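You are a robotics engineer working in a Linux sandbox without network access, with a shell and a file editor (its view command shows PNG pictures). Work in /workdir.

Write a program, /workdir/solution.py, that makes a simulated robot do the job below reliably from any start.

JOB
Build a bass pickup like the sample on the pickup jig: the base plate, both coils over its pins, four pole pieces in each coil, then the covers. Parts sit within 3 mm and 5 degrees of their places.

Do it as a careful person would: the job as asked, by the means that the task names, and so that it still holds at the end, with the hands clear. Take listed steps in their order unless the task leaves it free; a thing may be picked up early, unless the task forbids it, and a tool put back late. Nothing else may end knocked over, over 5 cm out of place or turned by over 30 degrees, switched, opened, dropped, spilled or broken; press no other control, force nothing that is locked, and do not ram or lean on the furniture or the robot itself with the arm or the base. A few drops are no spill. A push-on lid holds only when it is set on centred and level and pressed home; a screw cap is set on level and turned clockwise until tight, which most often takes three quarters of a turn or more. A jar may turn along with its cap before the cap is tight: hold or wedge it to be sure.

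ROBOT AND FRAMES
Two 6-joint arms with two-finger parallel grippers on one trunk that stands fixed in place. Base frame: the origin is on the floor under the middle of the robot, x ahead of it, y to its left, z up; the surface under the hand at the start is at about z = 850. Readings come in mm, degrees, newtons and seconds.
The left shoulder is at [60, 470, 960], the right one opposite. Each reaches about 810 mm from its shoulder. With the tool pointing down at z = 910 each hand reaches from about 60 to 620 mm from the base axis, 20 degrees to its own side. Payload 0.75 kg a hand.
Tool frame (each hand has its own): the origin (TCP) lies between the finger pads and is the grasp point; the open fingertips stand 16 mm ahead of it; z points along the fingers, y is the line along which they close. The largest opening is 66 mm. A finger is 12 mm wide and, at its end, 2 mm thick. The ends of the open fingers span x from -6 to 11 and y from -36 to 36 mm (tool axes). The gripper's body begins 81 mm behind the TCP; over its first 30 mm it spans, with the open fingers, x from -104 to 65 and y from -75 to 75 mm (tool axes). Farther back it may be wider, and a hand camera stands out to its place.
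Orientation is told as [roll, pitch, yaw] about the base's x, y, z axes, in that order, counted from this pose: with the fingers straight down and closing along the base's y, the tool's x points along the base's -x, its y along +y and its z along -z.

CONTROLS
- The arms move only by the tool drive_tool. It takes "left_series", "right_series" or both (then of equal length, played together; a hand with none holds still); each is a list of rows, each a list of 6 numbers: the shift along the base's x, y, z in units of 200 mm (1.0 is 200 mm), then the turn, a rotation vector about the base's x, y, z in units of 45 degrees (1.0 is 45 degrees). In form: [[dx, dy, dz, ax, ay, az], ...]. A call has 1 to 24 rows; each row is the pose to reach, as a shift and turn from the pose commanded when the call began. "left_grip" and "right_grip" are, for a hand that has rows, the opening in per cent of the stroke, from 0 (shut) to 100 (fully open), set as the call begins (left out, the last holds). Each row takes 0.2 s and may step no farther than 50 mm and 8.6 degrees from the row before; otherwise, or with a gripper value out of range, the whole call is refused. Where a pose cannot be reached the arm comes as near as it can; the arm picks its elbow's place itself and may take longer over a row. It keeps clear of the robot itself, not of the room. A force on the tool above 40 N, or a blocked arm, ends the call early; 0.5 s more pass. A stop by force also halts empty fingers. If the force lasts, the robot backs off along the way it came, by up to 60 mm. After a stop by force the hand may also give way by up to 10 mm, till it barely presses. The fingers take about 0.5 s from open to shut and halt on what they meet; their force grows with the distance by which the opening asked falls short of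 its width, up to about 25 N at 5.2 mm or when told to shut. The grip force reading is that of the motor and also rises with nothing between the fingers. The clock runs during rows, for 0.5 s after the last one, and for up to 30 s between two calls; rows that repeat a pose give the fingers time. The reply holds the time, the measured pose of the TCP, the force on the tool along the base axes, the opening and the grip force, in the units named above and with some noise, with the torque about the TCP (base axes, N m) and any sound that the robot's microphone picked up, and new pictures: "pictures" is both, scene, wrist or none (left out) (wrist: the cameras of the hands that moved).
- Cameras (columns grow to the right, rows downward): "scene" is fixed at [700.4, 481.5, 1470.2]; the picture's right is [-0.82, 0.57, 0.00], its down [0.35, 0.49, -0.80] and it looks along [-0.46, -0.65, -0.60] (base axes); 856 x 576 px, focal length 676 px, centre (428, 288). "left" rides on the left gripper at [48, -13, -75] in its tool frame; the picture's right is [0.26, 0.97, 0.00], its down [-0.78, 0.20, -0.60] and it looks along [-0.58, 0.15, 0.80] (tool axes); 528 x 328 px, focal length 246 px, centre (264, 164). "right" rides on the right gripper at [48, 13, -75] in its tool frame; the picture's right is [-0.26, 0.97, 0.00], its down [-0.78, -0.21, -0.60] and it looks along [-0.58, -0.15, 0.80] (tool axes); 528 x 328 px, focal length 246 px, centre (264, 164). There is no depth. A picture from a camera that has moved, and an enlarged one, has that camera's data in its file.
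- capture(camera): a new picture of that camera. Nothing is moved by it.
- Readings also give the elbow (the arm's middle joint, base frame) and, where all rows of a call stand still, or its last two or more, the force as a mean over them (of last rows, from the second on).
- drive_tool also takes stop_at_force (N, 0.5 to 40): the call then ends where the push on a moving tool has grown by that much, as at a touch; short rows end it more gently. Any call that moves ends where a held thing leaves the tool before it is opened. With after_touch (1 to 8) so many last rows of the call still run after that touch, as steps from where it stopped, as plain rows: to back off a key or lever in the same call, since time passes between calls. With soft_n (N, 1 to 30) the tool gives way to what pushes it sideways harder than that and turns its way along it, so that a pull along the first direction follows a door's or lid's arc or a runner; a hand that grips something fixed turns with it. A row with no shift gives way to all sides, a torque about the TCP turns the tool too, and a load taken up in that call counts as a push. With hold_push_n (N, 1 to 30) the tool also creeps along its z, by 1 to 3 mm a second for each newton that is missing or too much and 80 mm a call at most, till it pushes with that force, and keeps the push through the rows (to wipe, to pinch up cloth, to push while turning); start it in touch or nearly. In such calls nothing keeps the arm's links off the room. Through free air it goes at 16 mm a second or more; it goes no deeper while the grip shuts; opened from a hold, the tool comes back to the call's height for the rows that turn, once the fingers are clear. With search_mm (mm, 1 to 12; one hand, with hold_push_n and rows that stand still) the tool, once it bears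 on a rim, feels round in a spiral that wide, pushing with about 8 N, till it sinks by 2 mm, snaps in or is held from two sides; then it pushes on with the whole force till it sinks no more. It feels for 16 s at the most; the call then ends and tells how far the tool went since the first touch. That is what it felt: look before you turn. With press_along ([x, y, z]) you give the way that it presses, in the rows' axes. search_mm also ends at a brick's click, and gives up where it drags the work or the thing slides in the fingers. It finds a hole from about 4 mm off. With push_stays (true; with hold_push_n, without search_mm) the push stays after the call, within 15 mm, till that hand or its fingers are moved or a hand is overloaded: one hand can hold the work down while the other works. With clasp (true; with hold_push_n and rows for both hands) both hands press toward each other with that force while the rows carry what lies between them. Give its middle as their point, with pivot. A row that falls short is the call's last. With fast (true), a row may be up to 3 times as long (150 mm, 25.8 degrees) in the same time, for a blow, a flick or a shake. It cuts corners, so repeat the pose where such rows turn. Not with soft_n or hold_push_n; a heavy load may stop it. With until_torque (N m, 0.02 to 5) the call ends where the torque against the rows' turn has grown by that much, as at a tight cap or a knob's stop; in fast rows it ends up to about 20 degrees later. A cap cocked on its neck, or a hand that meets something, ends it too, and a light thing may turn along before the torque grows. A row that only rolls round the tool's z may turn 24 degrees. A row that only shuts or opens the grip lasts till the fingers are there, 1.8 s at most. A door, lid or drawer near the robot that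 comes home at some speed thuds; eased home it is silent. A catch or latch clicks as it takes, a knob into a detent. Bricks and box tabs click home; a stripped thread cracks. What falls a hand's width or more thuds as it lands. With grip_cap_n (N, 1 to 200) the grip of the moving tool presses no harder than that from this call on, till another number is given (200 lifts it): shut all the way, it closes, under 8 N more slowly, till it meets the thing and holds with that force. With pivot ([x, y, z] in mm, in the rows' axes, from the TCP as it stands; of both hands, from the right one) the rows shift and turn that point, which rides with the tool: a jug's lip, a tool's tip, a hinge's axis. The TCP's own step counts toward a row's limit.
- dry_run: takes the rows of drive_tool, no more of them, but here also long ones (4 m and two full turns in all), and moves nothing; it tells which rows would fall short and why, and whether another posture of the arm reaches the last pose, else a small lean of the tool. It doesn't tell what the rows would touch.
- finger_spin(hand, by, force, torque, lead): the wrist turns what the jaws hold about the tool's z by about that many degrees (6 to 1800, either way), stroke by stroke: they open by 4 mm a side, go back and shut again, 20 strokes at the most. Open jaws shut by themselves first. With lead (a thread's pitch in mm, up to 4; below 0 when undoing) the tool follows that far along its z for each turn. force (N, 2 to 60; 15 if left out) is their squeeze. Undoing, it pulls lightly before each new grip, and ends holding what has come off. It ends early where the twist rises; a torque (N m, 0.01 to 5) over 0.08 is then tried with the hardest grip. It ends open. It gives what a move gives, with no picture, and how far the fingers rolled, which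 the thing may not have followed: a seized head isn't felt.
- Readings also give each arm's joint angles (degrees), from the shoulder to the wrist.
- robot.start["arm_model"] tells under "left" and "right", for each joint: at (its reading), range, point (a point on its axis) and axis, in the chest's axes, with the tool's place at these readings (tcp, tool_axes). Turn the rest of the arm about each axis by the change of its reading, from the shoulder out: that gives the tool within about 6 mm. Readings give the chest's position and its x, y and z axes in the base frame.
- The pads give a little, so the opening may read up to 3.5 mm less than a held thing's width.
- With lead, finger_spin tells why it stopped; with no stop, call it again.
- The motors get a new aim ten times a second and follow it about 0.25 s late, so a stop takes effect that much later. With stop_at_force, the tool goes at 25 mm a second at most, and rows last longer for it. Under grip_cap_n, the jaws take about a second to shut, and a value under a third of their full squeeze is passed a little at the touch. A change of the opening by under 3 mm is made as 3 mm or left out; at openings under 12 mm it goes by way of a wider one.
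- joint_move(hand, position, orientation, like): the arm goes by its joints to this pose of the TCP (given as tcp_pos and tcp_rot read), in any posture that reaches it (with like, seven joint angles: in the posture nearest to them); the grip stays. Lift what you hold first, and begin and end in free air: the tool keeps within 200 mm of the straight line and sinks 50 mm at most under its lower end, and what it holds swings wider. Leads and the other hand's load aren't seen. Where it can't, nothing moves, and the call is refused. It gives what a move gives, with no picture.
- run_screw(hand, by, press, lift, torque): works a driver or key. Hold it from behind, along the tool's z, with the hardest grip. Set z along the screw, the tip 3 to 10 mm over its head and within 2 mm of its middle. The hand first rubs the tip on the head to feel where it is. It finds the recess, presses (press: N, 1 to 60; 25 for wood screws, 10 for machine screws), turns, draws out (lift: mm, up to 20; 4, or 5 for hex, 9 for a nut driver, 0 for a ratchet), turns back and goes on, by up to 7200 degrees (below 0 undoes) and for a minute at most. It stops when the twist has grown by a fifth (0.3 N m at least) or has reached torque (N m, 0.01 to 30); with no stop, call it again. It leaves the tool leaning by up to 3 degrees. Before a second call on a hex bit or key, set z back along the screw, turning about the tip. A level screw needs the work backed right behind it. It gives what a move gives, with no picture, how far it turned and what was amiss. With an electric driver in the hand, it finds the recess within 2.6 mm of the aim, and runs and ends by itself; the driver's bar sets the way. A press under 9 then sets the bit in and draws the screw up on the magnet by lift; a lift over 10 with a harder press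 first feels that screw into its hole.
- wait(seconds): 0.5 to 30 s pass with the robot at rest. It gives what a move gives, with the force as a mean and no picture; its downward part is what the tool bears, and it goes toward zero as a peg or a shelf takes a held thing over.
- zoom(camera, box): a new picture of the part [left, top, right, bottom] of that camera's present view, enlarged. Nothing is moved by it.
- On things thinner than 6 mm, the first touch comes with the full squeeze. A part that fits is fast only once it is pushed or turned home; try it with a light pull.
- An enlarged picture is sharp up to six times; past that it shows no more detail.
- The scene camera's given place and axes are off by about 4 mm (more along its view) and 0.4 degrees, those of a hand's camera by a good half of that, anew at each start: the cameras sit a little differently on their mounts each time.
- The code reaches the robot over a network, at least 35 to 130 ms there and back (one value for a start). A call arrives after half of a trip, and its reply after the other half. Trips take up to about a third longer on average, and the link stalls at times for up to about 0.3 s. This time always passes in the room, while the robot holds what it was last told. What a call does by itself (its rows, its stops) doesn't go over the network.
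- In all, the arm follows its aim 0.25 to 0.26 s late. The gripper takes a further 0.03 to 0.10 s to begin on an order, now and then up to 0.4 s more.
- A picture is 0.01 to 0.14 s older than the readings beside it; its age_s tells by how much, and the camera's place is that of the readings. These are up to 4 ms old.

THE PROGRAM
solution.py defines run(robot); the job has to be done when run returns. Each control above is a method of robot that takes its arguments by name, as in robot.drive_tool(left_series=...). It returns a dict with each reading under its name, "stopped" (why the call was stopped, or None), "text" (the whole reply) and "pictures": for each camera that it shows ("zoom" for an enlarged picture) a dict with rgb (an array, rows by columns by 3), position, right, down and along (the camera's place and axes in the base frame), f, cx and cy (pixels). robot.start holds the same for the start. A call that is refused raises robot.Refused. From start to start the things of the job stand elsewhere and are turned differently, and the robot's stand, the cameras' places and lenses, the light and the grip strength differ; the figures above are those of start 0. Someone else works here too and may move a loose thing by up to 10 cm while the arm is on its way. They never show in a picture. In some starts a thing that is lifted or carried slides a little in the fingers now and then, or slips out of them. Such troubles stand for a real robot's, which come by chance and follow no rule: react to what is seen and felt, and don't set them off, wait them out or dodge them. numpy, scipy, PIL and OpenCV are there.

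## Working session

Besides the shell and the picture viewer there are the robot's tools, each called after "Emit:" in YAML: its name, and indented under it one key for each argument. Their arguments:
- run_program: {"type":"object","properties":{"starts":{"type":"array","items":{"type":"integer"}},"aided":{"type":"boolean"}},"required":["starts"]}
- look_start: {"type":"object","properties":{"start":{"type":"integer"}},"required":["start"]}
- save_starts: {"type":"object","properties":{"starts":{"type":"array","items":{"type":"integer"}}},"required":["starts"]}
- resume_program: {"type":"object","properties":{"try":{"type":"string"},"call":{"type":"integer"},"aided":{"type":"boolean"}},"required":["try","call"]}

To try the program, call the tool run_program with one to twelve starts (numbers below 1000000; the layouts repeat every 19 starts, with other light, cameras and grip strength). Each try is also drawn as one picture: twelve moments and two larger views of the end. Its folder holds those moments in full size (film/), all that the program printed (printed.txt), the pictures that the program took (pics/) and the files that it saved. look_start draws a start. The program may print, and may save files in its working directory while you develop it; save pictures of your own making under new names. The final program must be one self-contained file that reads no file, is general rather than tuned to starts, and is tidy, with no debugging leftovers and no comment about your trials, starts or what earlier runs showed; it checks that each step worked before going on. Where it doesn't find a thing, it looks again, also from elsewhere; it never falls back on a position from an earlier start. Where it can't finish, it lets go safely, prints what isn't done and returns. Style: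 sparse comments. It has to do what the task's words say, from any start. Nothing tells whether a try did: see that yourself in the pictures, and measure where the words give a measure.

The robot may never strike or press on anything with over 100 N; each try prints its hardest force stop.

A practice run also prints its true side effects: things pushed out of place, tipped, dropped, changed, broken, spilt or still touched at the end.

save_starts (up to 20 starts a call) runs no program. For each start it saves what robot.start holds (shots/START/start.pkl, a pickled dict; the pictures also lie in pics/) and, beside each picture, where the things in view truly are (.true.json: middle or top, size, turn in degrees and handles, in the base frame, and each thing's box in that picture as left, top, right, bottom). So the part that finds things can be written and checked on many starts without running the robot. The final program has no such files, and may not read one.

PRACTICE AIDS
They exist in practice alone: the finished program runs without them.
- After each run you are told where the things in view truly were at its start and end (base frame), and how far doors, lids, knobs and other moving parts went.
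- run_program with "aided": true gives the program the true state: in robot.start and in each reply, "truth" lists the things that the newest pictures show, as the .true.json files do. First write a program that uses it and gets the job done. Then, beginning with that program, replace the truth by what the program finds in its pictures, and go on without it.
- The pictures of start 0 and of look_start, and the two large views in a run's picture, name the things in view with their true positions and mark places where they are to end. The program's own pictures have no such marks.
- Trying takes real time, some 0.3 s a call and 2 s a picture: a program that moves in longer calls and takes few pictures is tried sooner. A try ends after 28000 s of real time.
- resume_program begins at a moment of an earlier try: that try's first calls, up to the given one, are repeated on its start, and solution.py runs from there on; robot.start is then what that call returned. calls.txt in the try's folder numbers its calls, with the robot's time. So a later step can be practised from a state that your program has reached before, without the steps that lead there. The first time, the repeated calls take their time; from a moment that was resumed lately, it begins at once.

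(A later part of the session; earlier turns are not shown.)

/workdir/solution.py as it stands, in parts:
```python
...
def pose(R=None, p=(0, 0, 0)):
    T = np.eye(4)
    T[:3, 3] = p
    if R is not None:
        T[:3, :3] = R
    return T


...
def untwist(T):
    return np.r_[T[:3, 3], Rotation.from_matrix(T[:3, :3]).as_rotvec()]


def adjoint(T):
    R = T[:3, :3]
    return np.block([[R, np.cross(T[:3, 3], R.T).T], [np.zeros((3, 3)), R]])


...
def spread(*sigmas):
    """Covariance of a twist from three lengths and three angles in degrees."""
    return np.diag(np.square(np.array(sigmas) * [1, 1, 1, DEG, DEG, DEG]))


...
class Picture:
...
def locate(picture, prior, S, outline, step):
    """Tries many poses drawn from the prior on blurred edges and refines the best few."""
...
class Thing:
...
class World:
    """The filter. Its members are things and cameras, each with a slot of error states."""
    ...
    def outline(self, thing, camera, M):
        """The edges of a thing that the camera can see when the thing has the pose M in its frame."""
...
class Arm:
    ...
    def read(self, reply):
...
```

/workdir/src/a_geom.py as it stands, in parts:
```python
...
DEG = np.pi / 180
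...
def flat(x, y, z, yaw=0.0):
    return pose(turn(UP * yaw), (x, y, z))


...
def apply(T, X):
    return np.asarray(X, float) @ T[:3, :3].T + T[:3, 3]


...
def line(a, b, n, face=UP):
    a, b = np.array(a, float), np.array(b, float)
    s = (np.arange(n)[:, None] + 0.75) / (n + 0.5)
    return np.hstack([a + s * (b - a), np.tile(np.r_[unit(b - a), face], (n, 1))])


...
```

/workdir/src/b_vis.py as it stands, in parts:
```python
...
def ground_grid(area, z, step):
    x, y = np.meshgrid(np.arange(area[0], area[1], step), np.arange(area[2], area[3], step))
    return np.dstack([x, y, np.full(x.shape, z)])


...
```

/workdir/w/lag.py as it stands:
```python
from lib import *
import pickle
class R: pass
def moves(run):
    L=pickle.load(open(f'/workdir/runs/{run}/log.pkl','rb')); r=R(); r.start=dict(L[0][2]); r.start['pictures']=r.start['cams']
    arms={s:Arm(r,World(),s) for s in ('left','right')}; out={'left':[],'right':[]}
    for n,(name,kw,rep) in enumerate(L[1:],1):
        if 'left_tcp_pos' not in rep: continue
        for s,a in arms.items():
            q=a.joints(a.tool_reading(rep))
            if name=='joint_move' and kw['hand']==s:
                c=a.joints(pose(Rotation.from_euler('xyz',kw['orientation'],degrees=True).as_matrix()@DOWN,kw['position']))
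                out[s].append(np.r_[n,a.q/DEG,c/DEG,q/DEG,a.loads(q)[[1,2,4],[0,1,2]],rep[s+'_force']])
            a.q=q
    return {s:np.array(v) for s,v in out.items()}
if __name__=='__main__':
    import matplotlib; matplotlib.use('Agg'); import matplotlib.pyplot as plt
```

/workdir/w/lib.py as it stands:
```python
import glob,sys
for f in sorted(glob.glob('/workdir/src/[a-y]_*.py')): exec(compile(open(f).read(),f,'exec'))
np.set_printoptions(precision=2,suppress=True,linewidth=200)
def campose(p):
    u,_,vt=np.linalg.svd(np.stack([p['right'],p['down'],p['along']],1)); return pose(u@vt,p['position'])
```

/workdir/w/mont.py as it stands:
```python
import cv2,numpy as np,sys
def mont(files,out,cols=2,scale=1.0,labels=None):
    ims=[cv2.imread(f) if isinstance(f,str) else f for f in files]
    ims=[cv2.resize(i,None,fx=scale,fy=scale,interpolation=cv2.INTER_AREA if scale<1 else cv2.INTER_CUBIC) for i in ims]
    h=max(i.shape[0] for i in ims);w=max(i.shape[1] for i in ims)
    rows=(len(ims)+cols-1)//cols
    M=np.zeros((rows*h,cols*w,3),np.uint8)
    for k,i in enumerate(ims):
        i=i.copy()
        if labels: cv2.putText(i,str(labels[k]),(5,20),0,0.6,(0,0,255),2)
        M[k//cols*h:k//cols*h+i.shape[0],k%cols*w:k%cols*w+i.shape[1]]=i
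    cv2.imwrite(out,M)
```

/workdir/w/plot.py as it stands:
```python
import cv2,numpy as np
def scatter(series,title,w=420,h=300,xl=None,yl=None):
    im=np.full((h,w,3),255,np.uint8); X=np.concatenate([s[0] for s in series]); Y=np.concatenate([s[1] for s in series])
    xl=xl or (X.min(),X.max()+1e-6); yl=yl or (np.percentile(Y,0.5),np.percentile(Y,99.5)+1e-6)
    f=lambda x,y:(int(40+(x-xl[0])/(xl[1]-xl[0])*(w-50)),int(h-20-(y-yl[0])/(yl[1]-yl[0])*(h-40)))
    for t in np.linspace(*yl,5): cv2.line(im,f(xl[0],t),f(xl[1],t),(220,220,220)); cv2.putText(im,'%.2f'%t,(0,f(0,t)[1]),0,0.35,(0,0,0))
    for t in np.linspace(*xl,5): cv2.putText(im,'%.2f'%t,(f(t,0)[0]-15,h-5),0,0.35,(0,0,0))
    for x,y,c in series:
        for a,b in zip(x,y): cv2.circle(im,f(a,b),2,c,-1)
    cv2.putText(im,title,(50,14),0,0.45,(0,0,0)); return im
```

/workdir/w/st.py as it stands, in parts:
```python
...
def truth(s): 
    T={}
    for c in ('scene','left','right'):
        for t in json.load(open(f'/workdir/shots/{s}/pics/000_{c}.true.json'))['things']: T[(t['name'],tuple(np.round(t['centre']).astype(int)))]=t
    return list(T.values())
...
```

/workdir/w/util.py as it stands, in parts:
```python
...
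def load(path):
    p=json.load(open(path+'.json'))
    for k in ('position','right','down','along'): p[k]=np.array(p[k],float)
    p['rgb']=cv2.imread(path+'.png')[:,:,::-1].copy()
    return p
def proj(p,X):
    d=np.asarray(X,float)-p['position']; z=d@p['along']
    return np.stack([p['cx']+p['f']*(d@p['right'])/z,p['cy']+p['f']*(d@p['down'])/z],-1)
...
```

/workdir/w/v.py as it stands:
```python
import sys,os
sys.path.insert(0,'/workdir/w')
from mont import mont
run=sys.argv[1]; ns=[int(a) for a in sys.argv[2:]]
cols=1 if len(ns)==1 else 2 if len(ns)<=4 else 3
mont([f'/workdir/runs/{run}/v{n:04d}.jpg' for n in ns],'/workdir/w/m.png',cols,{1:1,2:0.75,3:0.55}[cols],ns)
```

View /workdir/w/m.png

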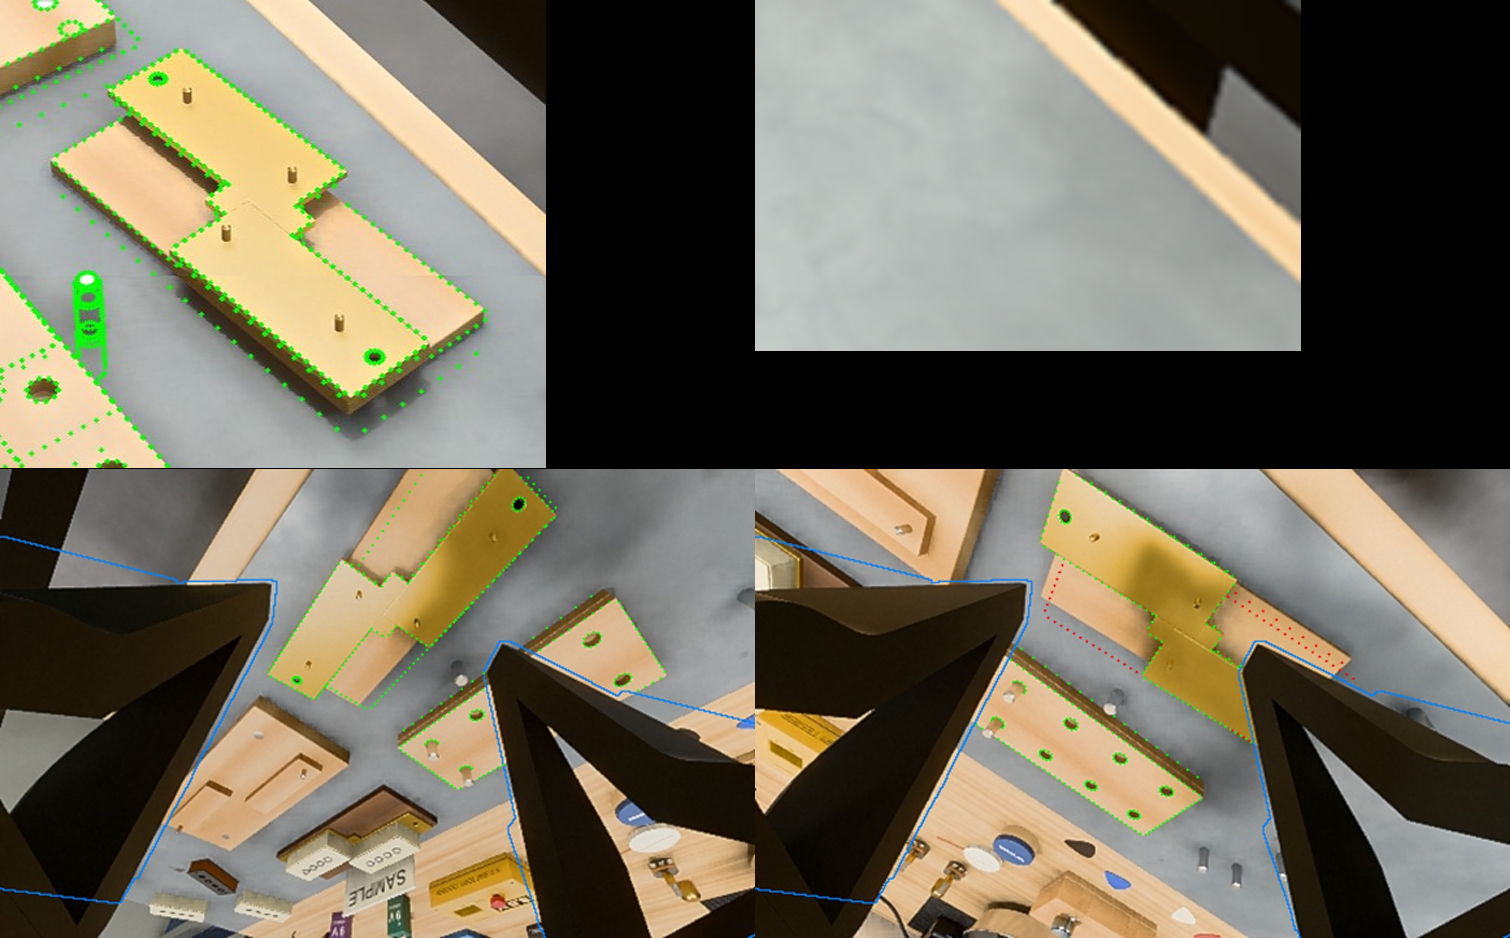

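```bash
cd /workdir/runs/009_start0; python3 /workdir/w/v.py 009_start0 332 343 403 413 471 481 263 317 105; cat /workdir/w/util.py; ls pics | head -20; ls pics | wc -l; ls ../009_start9/pics | tail -30 | tr '\n' ' '
```

```text
import cv2,json,numpy as np,pickle
from mont import mont
def load(path):
    p=json.load(open(path+'.json'))
    for k in ('position','right','down','along'): p[k]=np.array(p[k],float)
    p['rgb']=cv2.imread(path+'.png')[:,:,::-1].copy()
    return p
def proj(p,X):
    d=np.asarray(X,float)-p['position']; z=d@p['along']
    return np.stack([p['cx']+p['f']*(d@p['right'])/z,p['cy']+p['f']*(d@p['down'])/z],-1)
def back(p,uv,z):
    uv=np.asarray(uv,float)
    r=p['along']+((uv[...,0:1]-p['cx'])*p['right']+(uv[...,1:2]-p['cy'])*p['down'])/p['f']
    return p['position']+r*((z-p['position'][2])/r[...,2:3])
import glob
def pics(run):
    L=[d for d in pickle.load(open(f'/workdir/runs/{run}/log.pkl','rb')) if d['cams']]
    F=sorted(f[:-5] for f in glob.glob(f'/workdir/runs/{run}/pics/*.json') if not f.split('/')[-1].startswith('000') and 'true' not in f)
    assert len(L)==len(F),(len(L),len(F))
    return list(zip(L,F))
000_left.json
000_left.png
000_right.json
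000_right.png
000_scene.json
000_scene.png
006_scene.json
006_scene.png
007_zoom.json
007_zoom.png
008_zoom.json
008_zoom.png
009_zoom.json
009_zoom.png
010_zoom.json
010_zoom.png
011_zoom.json
011_zoom.png
012_zoom.json
012_zoom.png
182
162_zoom.json 162_zoom.png 163_zoom.json 163_zoom.png 164_zoom.json 164_zoom.png 165_zoom.json 165_zoom.png 166_zoom.json 166_zoom.png 167_zoom.json 167_zoom.png 168_scene.json 168_scene.png 169_zoom.json 169_zoom.png 170_zoom.json 170_zoom.png 171_zoom.json 171_zoom.png 172_zoom.json 172_zoom.png 173_zoom.json 173_zoom.png 174_zoom.json 174_zoom.png 175_zoom.json 175_zoom.png 176_zoom.json 176_zoom.png 
```

View /workdir/w/m.png

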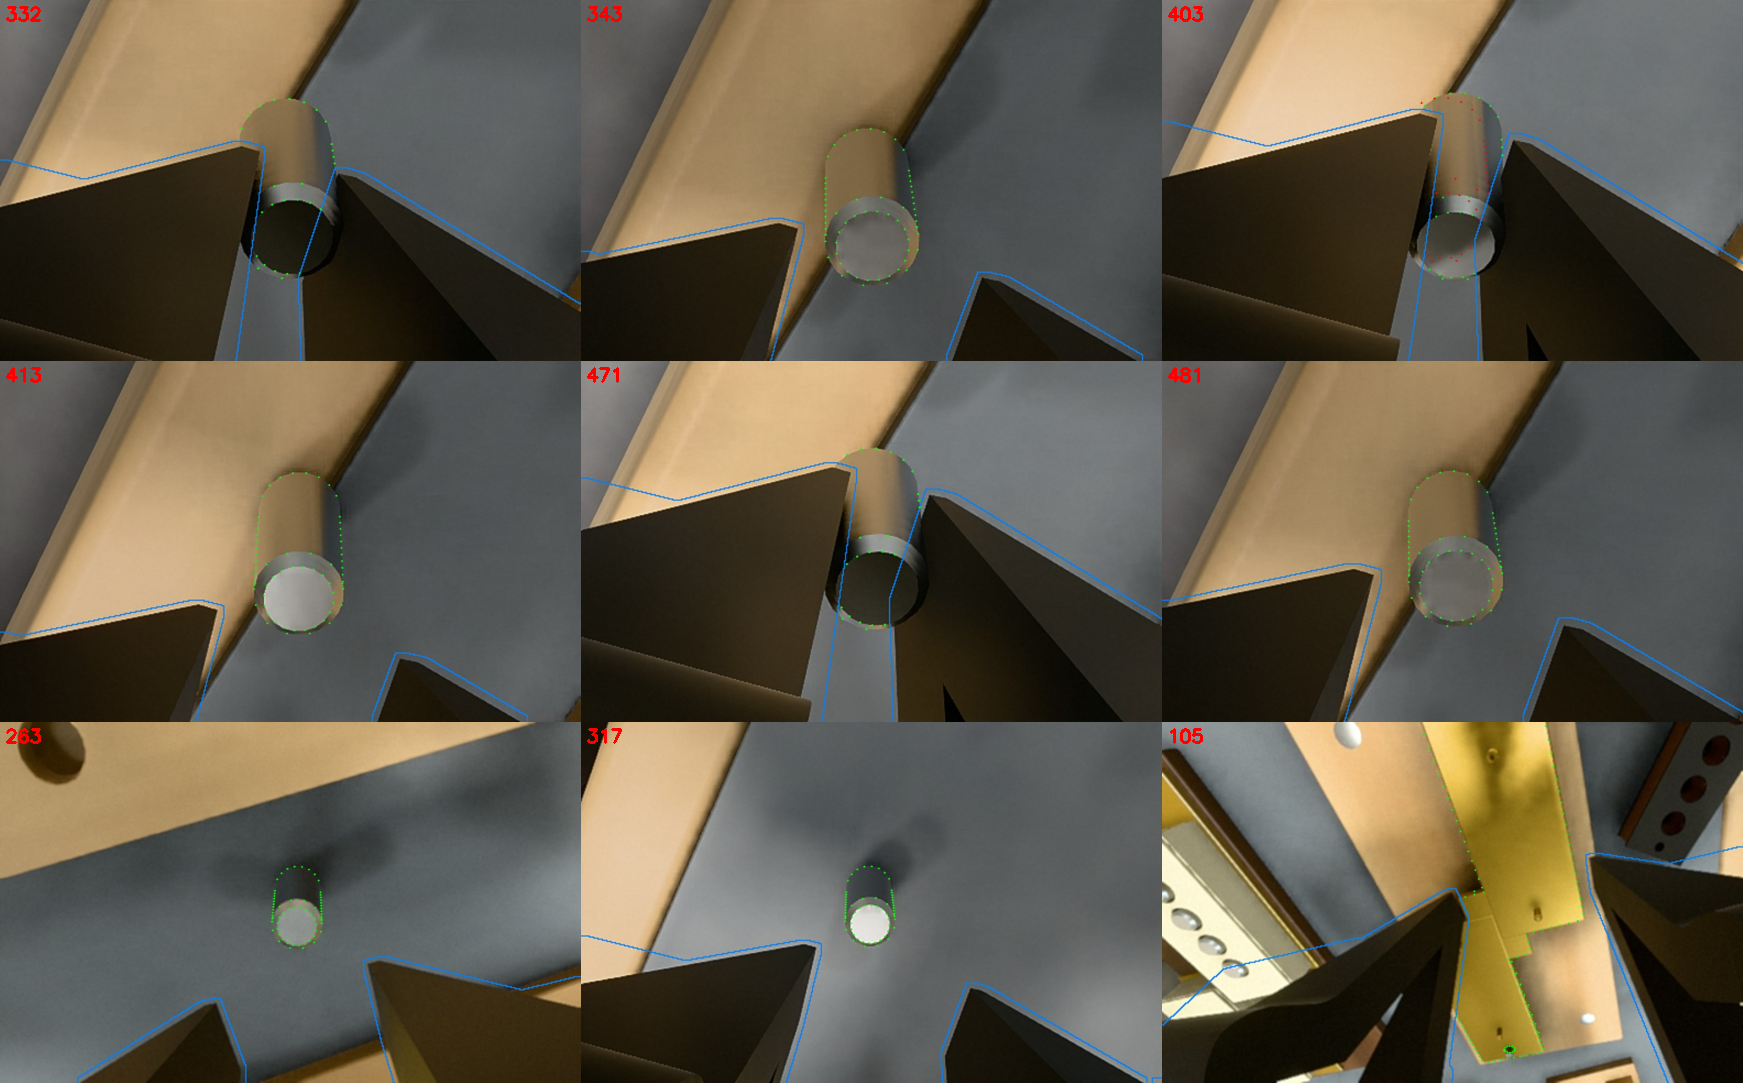

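```bash
cd /workdir/w; cat > t8.py <<'E'
from lib import *
from util import load,proj
import glob
F=sorted(f[:-5] for f in glob.glob('../runs/009_start9/pics/1[67]*_zoom.json'))
T=flat(347,160,850,-92*DEG); ims=[]
P=[load(f) for f in F[-8:]]
for z in (5,13):
    g=apply(T,ground_grid((-95,95,-50,50),z,0.25)); out=np.zeros(g.shape,np.uint8)
    for p in P:
        uv=(proj(p,g)-.5).astype(np.float32); cv2.remap(p['rgb'][:,:,::-1].copy(),uv,None,cv2.INTER_CUBIC,out,cv2.BORDER_TRANSPARENT)
    for x in range(-90,91,10): cv2.line(out,((x+95)*4,0),((x+95)*4,8 if x else 400),(0,0,255)); cv2.putText(out,str(x),((x+95)*4-10,20),0,.35,(0,0,255))
    for y in range(-40,41,10): cv2.line(out,(0,(y+50)*4),(8 if y else 760,(y+50)*4),(0,0,255)); cv2.putText(out,str(y),(10,(y+50)*4),0,.35,(0,0,255))
    ims.append(out)
from mont import mont
mont(ims,'m.png',1,1.4)
E
python3 t8.py
```

```text
(no output)
```

View /workdir/w/m.png

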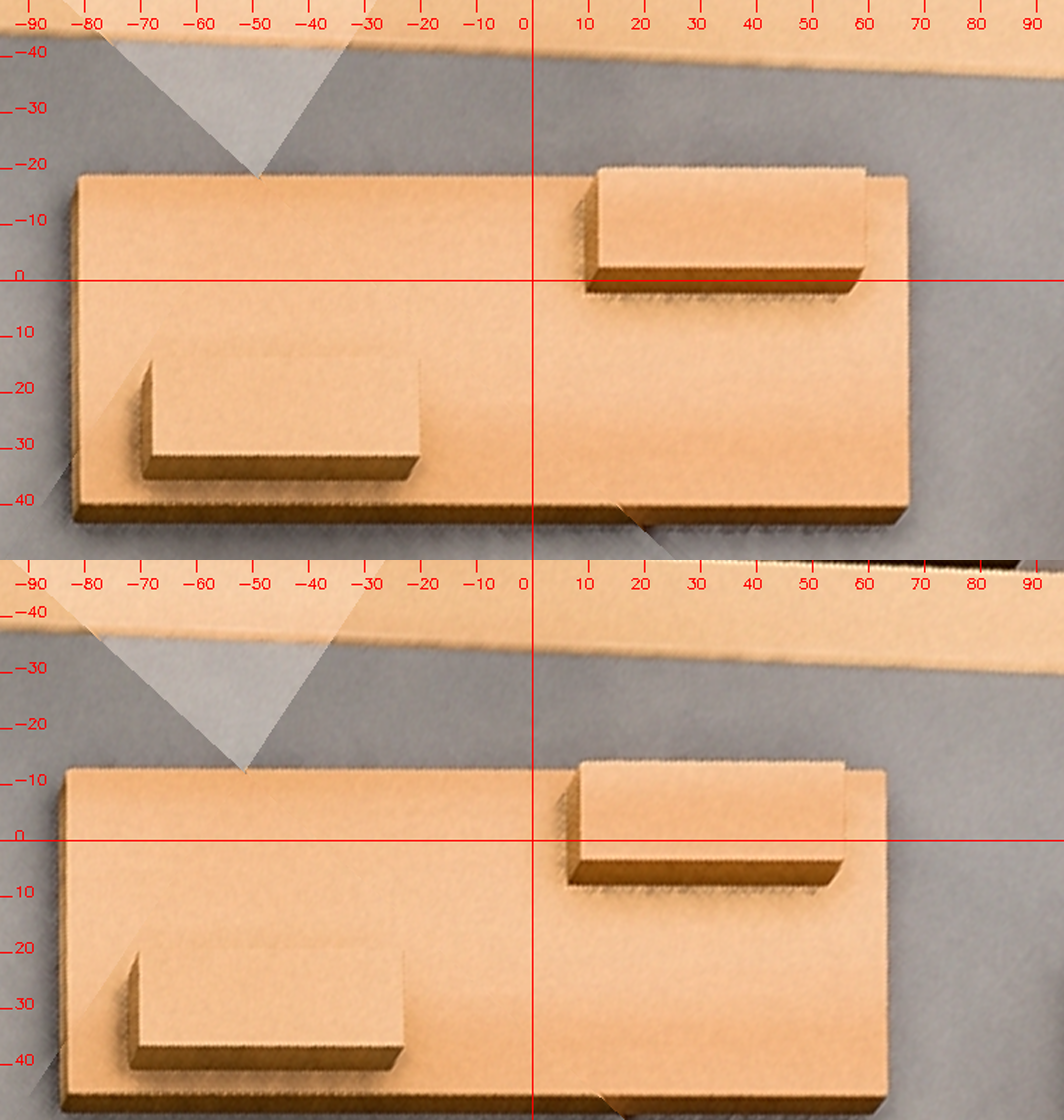

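```bash
cd /workdir/w; df -h /workdir | tail -1; du -sh ../runs/009_start0; cat > t7.py <<'E'
from lag import *
from plot import scatter
from mont import mont
ims=[]
D=moves('009_start0')['right']; q0,c,q=D[:,1:7],D[:,7:13],D[:,13:19]
ok=(np.abs(q-q0).max(1)<8)&(D[:,-1]<4.5)
prev=np.r_[np.zeros((1,6)),(q-q0)[:-1]]
for j,r in zip(range(6),(.45,2.5,2,1,2,1)):
    x=c[:,j]-q0[:,j]; y=q[:,j]-q0[:,j]
    if j==1: x=x-(0.05-1.065*D[:,19])
    m=ok&(abs(x)<r)
    ims.append(scatter([(x[k],y[k],col) for k,col in ((m&(prev[:,j]>0),(0,0,255)),(m&(prev[:,j]<=0),(255,0,0)))],f'j{j}',560,420,(-r,r),(-r*.7,r*.7)))
mont(ims,'m.png',3)
E
python3 t7.py
```

```text
/dev/vda        252G  1.9G   80G   3% /
37M	../runs/009_start0
```

View /workdir/w/m.png

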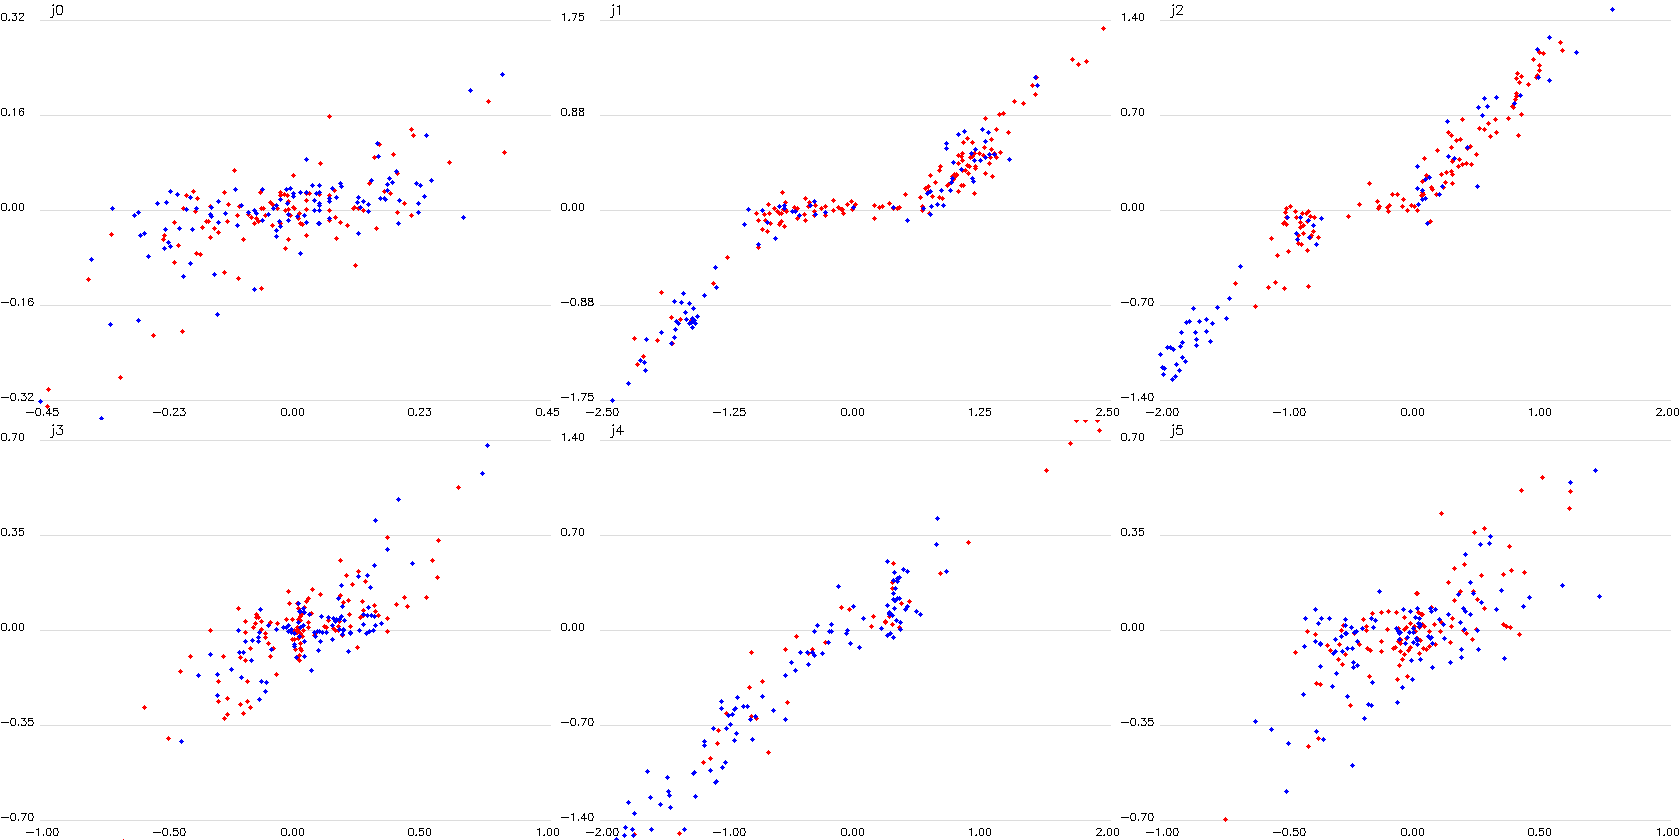

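Emit:
save_starts:
  starts: [19,23,27,31,42,46,50,61,65,69,100,101,102,103,104,105,106,107,108,109]

```text
shots/19: start.pkl, pics/000_scene.true.json, pics/000_right.true.json, pics/000_left.true.json
shots/23: start.pkl, pics/000_scene.true.json, pics/000_right.true.json, pics/000_left.true.json
shots/27: start.pkl, pics/000_scene.true.json, pics/000_right.true.json, pics/000_left.true.json
shots/31: start.pkl, pics/000_scene.true.json, pics/000_right.true.json, pics/000_left.true.json
shots/42: start.pkl, pics/000_scene.true.json, pics/000_right.true.json, pics/000_left.true.json
shots/46: start.pkl, pics/000_scene.true.json, pics/000_right.true.json, pics/000_left.true.json
shots/50: start.pkl, pics/000_scene.true.json, pics/000_right.true.json, pics/000_left.true.json
shots/61: start.pkl, pics/000_scene.true.json, pics/000_right.true.json, pics/000_left.true.json
shots/65: start.pkl, pics/000_scene.true.json, pics/000_right.true.json, pics/000_left.true.json
shots/69: start.pkl, pics/000_scene.true.json, pics/000_right.true.json, pics/000_left.true.json
shots/100: start.pkl, pics/000_scene.true.json, pics/000_right.true.json, pics/000_left.true.json
shots/101: start.pkl, pics/000_scene.true.json, pics/000_right.true.json, pics/000_left.true.json
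shots/102: start.pkl, pics/000_scene.true.json, pics/000_right.true.json, pics/000_left.true.json
shots/103: start.pkl, pics/000_scene.true.json, pics/000_right.true.json, pics/000_left.true.json
shots/104: start.pkl, pics/000_scene.true.json, pics/000_right.true.json, pics/000_left.true.json
shots/105: start.pkl, pics/000_scene.true.json, pics/000_right.true.json, pics/000_left.true.json
shots/106: start.pkl, pics/000_scene.true.json, pics/000_right.true.json, pics/000_left.true.json
shots/107: start.pkl, pics/000_scene.true.json, pics/000_right.true.json, pics/000_left.true.json
shots/108: start.pkl, pics/000_scene.true.json, pics/000_right.true.json, pics/000_left.true.json
shots/109: start.pkl, pics/000_scene.true.json, pics/000_right.true.json, pics/000_left.true.json
```

```bash
cd /workdir/w; cat > t9.py <<'E'
import pickle,json,glob,numpy as np
from st import truth
S=sorted((int(f.split('/')[-1]) for f in glob.glob('../shots/*')),key=lambda s:(s%19,s))
for s in S:
    st=pickle.load(open(f'../shots/{s}/start.pkl','rb')); p=st['pictures']['scene']; tr=truth(s)
    sc=json.load(open(f'../shots/{s}/pics/000_scene.true.json'))['things']
    sm=[t for t in tr if t['name']=='sample pickup']
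    odd=[(t['name'][:5],t['centre'],t['tilt']) for t in tr if t['tilt']>2]
    ours=[t for t in tr if t['name'] in('pole piece','pickup coil','pickup cover')]; c=np.array([t['centre'] for t in ours])
    print(s%19,s,np.round(p['position']).astype(int),int(p['f']),'sample',sm[0]['centre'][:2] if sm else None,'poles seen',sum(t['name']=='pole piece' for t in sc),'x',c[:,0].min(),c[:,0].max(),'y',c[:,1].min(),c[:,1].max(),odd,np.round(st['chest position']).astype(int))
E
python3 t9.py
```

```text
0 0 [ 700  482 1470] 675 sample [511.0, -250.0] poles seen 8 x 304.0 536.0 y -545.0 135.0 [] [  0   0 960]
0 19 [ 820  387 1488] 704 sample [511.0, -250.0] poles seen 8 x 304.0 536.0 y -545.0 134.0 [] [  0   0 960]
1 1 [1018  169 1574] 791 sample [561.0, -150.0] poles seen 8 x 369.0 611.0 y -408.0 217.0 [] [  0   0 960]
2 2 [ 816  291 1592] 664 sample [461.0, -100.0] poles seen 8 x 254.0 455.0 y -409.0 248.0 [] [  0   0 960]
3 3 [ 648  182 1718] 668 sample [461.0, -200.0] poles seen 8 x 247.0 501.0 y -452.0 189.0 [] [  0   0 960]
4 4 [ 918  275 1462] 668 sample [511.0, -200.0] poles seen 8 x 304.0 516.0 y -441.0 166.0 [('pole ', [438.0, 25.0, 854.0], 90)] [  0   0 960]
4 23 [ 762  381 1540] 638 sample [511.0, -200.0] poles seen 8 x 304.0 516.0 y -441.0 166.0 [('pole ', [438.0, 25.0, 854.0], 90)] [  0   0 960]
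4 42 [ 908 -296 1626] 791 sample [511.0, -200.0] poles seen 8 x 304.0 516.0 y -441.0 166.0 [('pole ', [438.0, 25.0, 854.0], 90)] [  0   0 960]
4 61 [ 874  142 1610] 662 sample [511.0, -200.0] poles seen 8 x 304.0 516.0 y -441.0 166.0 [('pole ', [438.0, 25.0, 854.0], 90)] [  0   0 960]
5 5 [ 672  489 1460] 740 sample [461.0, -200.0] poles seen 8 x 242.0 499.0 y -428.0 151.0 [] [  0   0 960]
5 100 [ 866   60 1615] 791 sample [461.0, -200.0] poles seen 8 x 242.0 499.0 y -428.0 151.0 [] [  0   0 960]
6 6 [1038   56 1553] 790 sample [561.0, -100.0] poles seen 8 x 357.0 575.0 y -369.0 283.0 [] [  0   0 960]
6 101 [ 976  266 1543] 699 sample [561.0, -100.0] poles seen 8 x 357.0 575.0 y -369.0 283.0 [] [  0   0 960]
7 7 [ 611  286 1747] 669 sample [461.0, -150.0] poles seen 8 x 270.0 493.0 y -400.0 246.0 [] [  0   0 960]
7 102 [ 790  -83 1741] 791 sample [461.0, -150.0] poles seen 8 x 270.0 493.0 y -400.0 246.0 [] [  0   0 960]
8 8 [ 934  119 1645] 766 sample [561.0, -50.0] poles seen 8 x 341.0 590.0 y -270.0 305.0 [('pole ', [543.0, 147.0, 868.0], 28)] [  0   0 960]
8 27 [ 875  152 1687] 730 sample [561.0, -50.0] poles seen 8 x 341.0 590.0 y -270.0 305.0 [('pole ', [543.0, 147.0, 868.0], 28)] [  0   0 960]
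8 46 [ 958  124 1623] 770 sample None poles seen 8 x 341.0 590.0 y -270.0 305.0 [('pole ', [543.0, 147.0, 868.0], 28)] [  0   0 960]
8 65 [ 882  496 1482] 680 sample [561.0, -50.0] poles seen 8 x 341.0 590.0 y -270.0 305.0 [('pole ', [543.0, 147.0, 868.0], 28)] [  0   0 960]
8 103 [ 750  636 1428] 647 sample None poles seen 8 x 341.0 590.0 y -270.0 305.0 [('pole ', [543.0, 147.0, 868.0], 28)] [  0   0 960]
9 9 [ 880  421 1580] 657 sample [511.0, -50.0] poles seen 8 x 326.0 544.0 y -349.0 333.0 [] [  0   0 960]
9 104 [ 965  108 1646] 756 sample [511.0, -50.0] poles seen 8 x 326.0 544.0 y -349.0 333.0 [] [  0   0 960]
10 10 [ 847 -327 1647] 755 sample [461.0, -200.0] poles seen 8 x 259.0 448.0 y -476.0 172.0 [] [  0   0 960]
10 105 [ 813 -199 1702] 791 sample [461.0, -200.0] poles seen 8 x 259.0 448.0 y -476.0 172.0 [] [  0   0 960]
11 11 [ 852  397 1552] 673 sample [461.0, -50.0] poles seen 8 x 254.0 518.0 y -265.0 337.0 [] [  0   0 960]
11 106 [ 935 -159 1564] 687 sample [461.0, -50.0] poles seen 8 x 254.0 518.0 y -265.0 337.0 [] [  0   0 960]
12 12 [-178  403 1553] 791 sample [461.0, -100.0] poles seen 8 x 284.0 525.0 y -365.0 276.0 [] [  0   0 960]
12 31 [ 838   50 1687] 791 sample [461.0, -100.0] poles seen 8 x 284.0 525.0 y -365.0 276.0 [] [  0   0 960]
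12 50 [ 931  425 1342] 751 sample [461.0, -100.0] poles seen 8 x 284.0 525.0 y -365.0 276.0 [] [  0   0 960]
12 69 [ 859   71 1665] 791 sample [461.0, -100.0] poles seen 8 x 284.0 525.0 y -365.0 276.0 [] [  0   0 960]
12 107 [ 781  141 1709] 700 sample [461.0, -100.0] poles seen 8 x 284.0 525.0 y -365.0 276.0 [] [  0   0 960]
13 13 [ 603  511 1482] 766 sample [511.0, -250.0] poles seen 8 x 296.0 544.0 y -504.0 95.0 [] [  0   0 960]
13 108 [ 872  -17 1692] 791 sample [511.0, -250.0] poles seen 8 x 296.0 544.0 y -504.0 95.0 [] [  0   0 960]
14 14 [ 982 -202 1606] 699 sample [511.0, -150.0] poles seen 8 x 294.0 558.0 y -406.0 252.0 [] [  0   0 960]
14 109 [ 962  290 1500] 786 sample [511.0, -150.0] poles seen 8 x 294.0 558.0 y -406.0 252.0 [] [  0   0 960]
15 15 [ 975  162 1578] 791 sample [511.0, -150.0] poles seen 8 x 304.0 512.0 y -416.0 244.0 [] [  0   0 960]
16 16 [ 822  352 1545] 696 sample [561.0, -250.0] poles seen 8 x 346.0 564.0 y -557.0 124.0 [] [  0   0 960]
17 17 [ 852   30 1697] 772 sample [511.0, -200.0] poles seen 8 x 276.0 524.0 y -436.0 175.0 [] [  0   0 960]
18 18 [ 672  289 1705] 638 sample [461.0, -100.0] poles seen 8 x 264.0 450.0 y -401.0 296.0 [] [  0   0 960]
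```

```bash
cd /workdir/w; cat > replay.py <<'E'
import pickle,glob,cv2,numpy as np,os,sys
class End(BaseException): pass
class Replay:
    class Refused(Exception): pass
    def __init__(s,run):
        s.L=pickle.load(open(f'/workdir/runs/{run}/log.pkl','rb')); s.i=0; d=f'/workdir/runs/{run}/pics'
        s.F=sorted((f for f in glob.glob(d+'/*.png') if not os.path.basename(f).startswith('000_')),key=lambda f:int(os.path.basename(f).split('_')[0]))
        s.start=dict(s.L[0][2]); s.start['pictures']={k:dict(v,rgb=cv2.imread(f'{d}/000_{k}.png')[:,:,::-1].copy()) for k,v in s.start['cams'].items()}
    def __getattr__(s,name):
        def call(**kw):
            s.i+=1
            if s.i>=len(s.L): raise End()
            n,k,r=s.L[s.i]
            if n!=name: print('diverged at',s.i,n,name); raise End()
            if 'refused' in r: raise s.Refused(r['refused'])
            r=dict(r,text=''); r['pictures']={c:dict(v,rgb=cv2.imread(s.F.pop(0))[:,:,::-1].copy()) for c,v in r['cams'].items()}
            return r
        return call
def program(run):
    src=open(f'/workdir/runs/{run}/solution.py').read().split('# ======== development')[0]; G={'__name__':'prog'}; exec(compile(src,'prog','exec'),G); return G
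E
cat > t10.py <<'E'
from replay import *
out=[]
for run in ('009_start0','009_start9'):
    G=program(run); R=Replay(run); f=G['Job'].in_hand; pk=G['Job'].pick; S={}
    def pick(j,a,t,g):
        pk(j,a,t,g); S['g']=a.grasp.copy()
    def ih(j,a,p):
        out.append(dict(run=run,n=R.i,kind=a.held.kind,rgb=p.rgb,f=p.f,centre=p.centre,mask=p.mask,eye=a.eye,grasp=S['g'],hand=a.hand,width=a.width,side=a.side)); return f(j,a,p)
    G['Job'].in_hand=ih; G['Job'].pick=pick
    try: G['run'](R)
    except End: pass
pickle.dump(out,open('inhand.pkl','wb')); print(len(out))
E
export OMP_NUM_THREADS=1 OPENBLAS_NUM_THREADS=1; time python3 t10.py; cat > t11.py <<'E'
from lib import *
import pickle
w=World(); ims=[]
for d in pickle.load(open('inhand.pkl','rb')):
    p=Picture(d['rgb'],d['f'],d['centre'],None,d['mask']); th=Thing(d['kind'],np.eye(4)); M=inv(d['eye'])@inv(d['grasp']); o=[]
    piv=adjoint(pose(p=d['grasp'][:3,3]))
    for S in (spread(.15,.1,2.5,.2,.2,.2),spread(.3,.15,2.5,.3,2,.3),spread(1,1,2.5,2,2,1)):
        fit=locate(p,M,piv@S@piv.T,lambda at:w.outline(th,None,at),0.5); x=inv(piv)@untwist(inv(M)@fit.M)
        o.append('q%.2f %s %s'%(fit.quality,x[:3].round(1),(x[3:]/DEG).round(1)))
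    print(d['run'][-1],d['n'],d['kind'],*o,sep=' | ')
E
python3 t11.py
```

```text
Trying again: the pole does not go home
Not finished: the pole does not go home
Trying again: the plate is not in the fingers
Not finished: gave up on a plate
38
0 | 64 | plate | q0.51 [-0.  -0.1 -0.6] [ 0.   0.1 -0.2] | q0.51 [-0.1 -0.1 -0.7] [ 0.   0.2 -0.3] | q0.51 [-0.3 -0.1 -0.8] [ 0.5  0.  -0.3]
0 | 69 | plate | q0.52 [-0.  -0.1 -0.6] [-0.   0.1 -0.2] | q0.52 [-0.1 -0.1 -0.7] [-0.   0.1 -0.2] | q0.57 [-1.2  0.5 -2.1] [ 0.1  0.5 -0.1]
0 | 76 | plate | q0.49 [-0.  -0.   1.4] [ 0.1  0.1 -0.2] | q0.48 [ 0.1 -0.   1.3] [ 0.1  0.5 -0.1] | q0.56 [-1.1  0.7 -1.1] [ 3.   0.3 -0.2]
0 | 80 | plate | q0.49 [-0.  -0.   1.2] [ 0.1  0.1 -0.2] | q0.54 [0.1 0.3 0.3] [0.  1.  0.1] | q0.60 [-1.1  0.6 -1. ] [ 3.   0.3 -0.1]
0 | 87 | plate | q0.46 [-0.  -0.1  1.9] [ 0.1  0.3 -0.2] | q0.48 [ 0.  -0.   1.6] [ 0.1  0.7 -0.1] | q0.57 [-1.1  0.7 -0.8] [ 3.7  0.5 -0.2]
0 | 92 | plate | q0.48 [-0.  -0.1  1.9] [ 0.1  0.3 -0.1] | q0.49 [-0.  -0.   1.6] [ 0.1  0.6 -0.1] | q0.58 [-0.9  0.6 -0.6] [ 3.3  0.5 -0.1]
0 | 126 | coil | q0.59 [-0.3 -0.  -3.4] [ 0.  -0.1 -0. ] | q0.59 [-0.5 -0.  -3.2] [ 0.   0.  -0.1] | q0.59 [-0.6  0.1 -3. ] [ 0.4  0.4 -0.1]
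0 | 130 | coil | q0.58 [-0.2 -0.1 -3.5] [ 0. -0.  0.] | q0.59 [-0.4 -0.  -3.2] [0.  0.1 0. ] | q0.59 [-0.6  0.2 -2.9] [ 1.2  0.6 -0. ]
0 | 138 | coil | q0.57 [-0.2 -0.1 -3.8] [ 0.1 -0.   0.2] | q0.58 [-0.5 -0.1 -3.1] [0.1 0.9 0.2] | q0.58 [-0.8  0.2 -2.6] [1.2 1.5 0.1]
0 | 142 | coil | q0.57 [-0.1 -0.1 -3.5] [0.1 0.1 0.2] | q0.58 [-0.5 -0.  -3.1] [0.  1.3 0.2] | q0.59 [-0.7  0.2 -2.7] [1.  1.6 0.2]
0 | 173 | coil | q0.60 [-0.1  0.   0.3] [ 0. -0. -0.] | q0.60 [-0.1  0.   0.4] [ 0.   0.1 -0.1] | q0.60 [-0.2  0.1  0.5] [ 0.2  0.2 -0.1]
0 | 177 | coil | q0.59 [-0.   0.   0.3] [ 0.   0.1 -0. ] | q0.59 [-0.1  0.1  0.5] [ 0.   0.4 -0.1] | q0.59 [-0.2  0.3  0.7] [ 1.1  0.6 -0.1]
0 | 207 | pole | q0.37 [-0.1 -0.1 -1. ] [ 0.  0. -0.] | q0.39 [-0.1 -0.1 -1. ] [-0.   0.7 -0. ] | q0.41 [-0.2 -0.2 -0.9] [ 0.1  0.4 -0. ]
0 | 212 | pole | q0.39 [-0.  -0.  -0.9] [ 0.  0. -0.] | q0.41 [-0.1 -0.1 -0.9] [ 0.   0.1 -0. ] | q0.44 [ 0.  -0.2 -1.1] [ 0.5  0.1 -0. ]
0 | 242 | pole | q0.37 [-0.  -0.  -0.5] [ 0.  0. -0.] | q0.39 [-0.1 -0.1 -0.3] [ 0.  0. -0.] | q0.43 [-0.1 -0.1 -0.2] [ 0.2 -0.1 -0. ]
0 | 246 | pole | q0.34 [ 0.  -0.  -0.5] [ 0. -0. -0.] | q0.34 [-0.  -0.  -0.5] [ 0.  -0.1 -0. ] | q0.20 [ 0.   1.8 -2.4] [0.4 0.  0. ]
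0 | 278 | pole | q0.39 [ 0.  -0.   0.2] [ 0. -0.  0.] | q0.42 [ 0.  -0.1  0.1] [ 0.1 -0.4  0. ] | q0.46 [ 0.3 -0.2 -0.4] [ 0.3 -0.2  0. ]
0 | 282 | pole | q0.35 [0.  0.  0.5] [ 0. -0. -0.] | q0.39 [0.  0.  0.4] [ 0.  -0.6 -0. ] | q0.37 [-0.1  0.2  1. ] [-0.4  0.2 -0. ]
0 | 292 | pole | q0.38 [ 0.  -0.   1.8] [ 0. -0.  0.] | q0.44 [ 0.  -0.1  2.1] [ 0.1 -1.3  0. ] | q0.44 [ 0.3 -0.1  1.4] [ 0.4 -0.8  0. ]
0 | 297 | pole | q0.33 [0.  0.  2.7] [-0.  0. -0.] | q0.30 [0.1 0.  2.3] [ 0.  -0.8 -0. ] | q0.42 [ 0.8 -0.2  0.5] [ 1.2 -1.   0. ]
0 | 332 | pole | q0.35 [ 0.1 -0.1  2.4] [ 0. -0.  0.] | q0.60 [ 0.6 -0.1  1.6] [-0.2 -0.8  0. ] | q0.62 [1.  0.  0.5] [-0.2 -0.3  0. ]
0 | 366 | pole | q0.40 [ 0.  -0.   0.1] [ 0. -0.  0.] | q0.40 [ 0. -0.  0.] [ 0.1 -0.1  0. ] | q0.40 [ 0.2 -0.1 -0.4] [0.3 0.1 0. ]
0 | 371 | pole | q0.39 [ 0.  -0.   0.3] [ 0. -0.  0.] | q0.39 [-0.  -0.1  0.3] [ 0.  -0.6  0. ] | q0.42 [ 0.2 -0.2 -0.2] [ 0.1 -0.5  0. ]
0 | 403 | pole | q0.57 [ 0.1 -0.   0.7] [ 0.  -0.1 -0. ] | q0.55 [ 0.1 -0.   0.7] [ 0.  -0.3  0. ] | q0.24 [ 0.7 -1.2 -0.3] [-1.8  0.3  0. ]
0 | 436 | pole | q0.48 [-0.  -0.1  0.2] [-0. -0.  0.] | q0.50 [-0.1 -0.1  0.4] [-0.   0.1  0. ] | q0.52 [-0.1 -0.2  0.4] [ 0.4  0.2 -0. ]
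0 | 441 | pole | q0.36 [ 0.  -0.   0.3] [-0. -0.  0.] | q0.32 [-0.2 -0.  -3.2] [ 0.1  3.1 -0. ] | q0.35 [-1.2  0.2 -0.9] [ 0.8  2.3 -0. ]
0 | 471 | pole | q0.60 [-0.1  0.1 -0.5] [0.1 0.1 0. ] | q0.60 [-0.1  0.1 -0.6] [0.1 0.2 0. ] | q0.59 [-0.1  0.1 -0.7] [0.2 0.3 0. ]
0 | 503 | pole | q0.40 [ 0.  -0.   0.4] [ 0. -0.  0.] | q0.40 [ 0.  -0.   0.4] [ 0. -0.  0.] | q0.42 [ 0.2 -0.2 -0. ] [0.6 0.1 0. ]
0 | 507 | pole | q0.34 [ 0.  -0.   0.6] [ 0. -0.  0.] | q0.35 [0.1 0.  0.5] [ 0.1 -0.2 -0. ] | q0.39 [ 0.3 -0.1  0.1] [ 0.8 -0.2  0. ]
0 | 517 | pole | q0.19 [0.  0.  2.5] [-0.  0. -0.] | q0.31 [-0.1 -0.1  1.1] [0.1 0.7 0. ] | q0.38 [-0.1  0.1  1. ] [2.4 0.4 0. ]
0 | 521 | pole | q0.28 [-0. -0.  1.] [0. 0. 0.] | q0.32 [-0.1 -0.1  1.2] [0.  0.1 0. ] | q0.36 [-0.2 -0.4  1.5] [-0.2  0.   0. ]
0 | 529 | pole | q0.22 [ 0.  -0.   4.1] [-0. -0.  0.] | q0.31 [0.2 0.  4.4] [-0.  -2.8 -0. ] | q0.32 [ 0.2 -0.3  2.3] [0.7 0.3 0. ]
0 | 534 | pole | q0.15 [0.  0.  4.1] [ 0. -0. -0.] | q0.32 [0.2 0.  4.5] [-0.1 -3.  -0. ] | q0.31 [ 1.2 -0.3  2.5] [-0.4 -1.9  0. ]
0 | 541 | pole | q0.18 [ 0.  -0.   4.3] [ 0. -0.  0.] | q0.20 [ 0.1 -0.   4.3] [ 0.  -0.8  0. ] | q0.45 [ 1.2 -0.4  1.6] [ 1.3 -3.2  0. ]
0 | 546 | pole | q0.17 [ 0.  -0.   3.5] [ 0. -0.  0.] | q0.31 [ 0.2 -0.   4.7] [-0.  -3.2  0. ] | q0.32 [ 1.3 -0.3  2.6] [ 0.1 -2.   0. ]
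0 | 555 | pole | q0.20 [ 0.  -0.   4.5] [0. 0. 0.] | q0.28 [ 0.2 -0.   4.9] [ 0. -3.  0.] | q0.34 [-0.2 -0.3  2.5] [1.3 2.4 0. ]
9 | 68 | plate | q0.53 [0.1 0.1 0.7] [-0.   0.   0.1] | q0.55 [0.1 0.2 0.5] [-0.1 -0.1 -0. ] | q0.57 [0.2 0.4 0.4] [-0.7 -0.1 -0.3]
9 | 73 | plate | q0.54 [0.1 0.  0.7] [-0.  0.  0.] | q0.54 [0.1 0.1 0.7] [-0.1  0.   0. ] | q0.55 [0.2 0.4 0.5] [-0.8 -0.1 -0.3]
real	1m17.586s
user	0m58.258s
sys	0m19.964s
```

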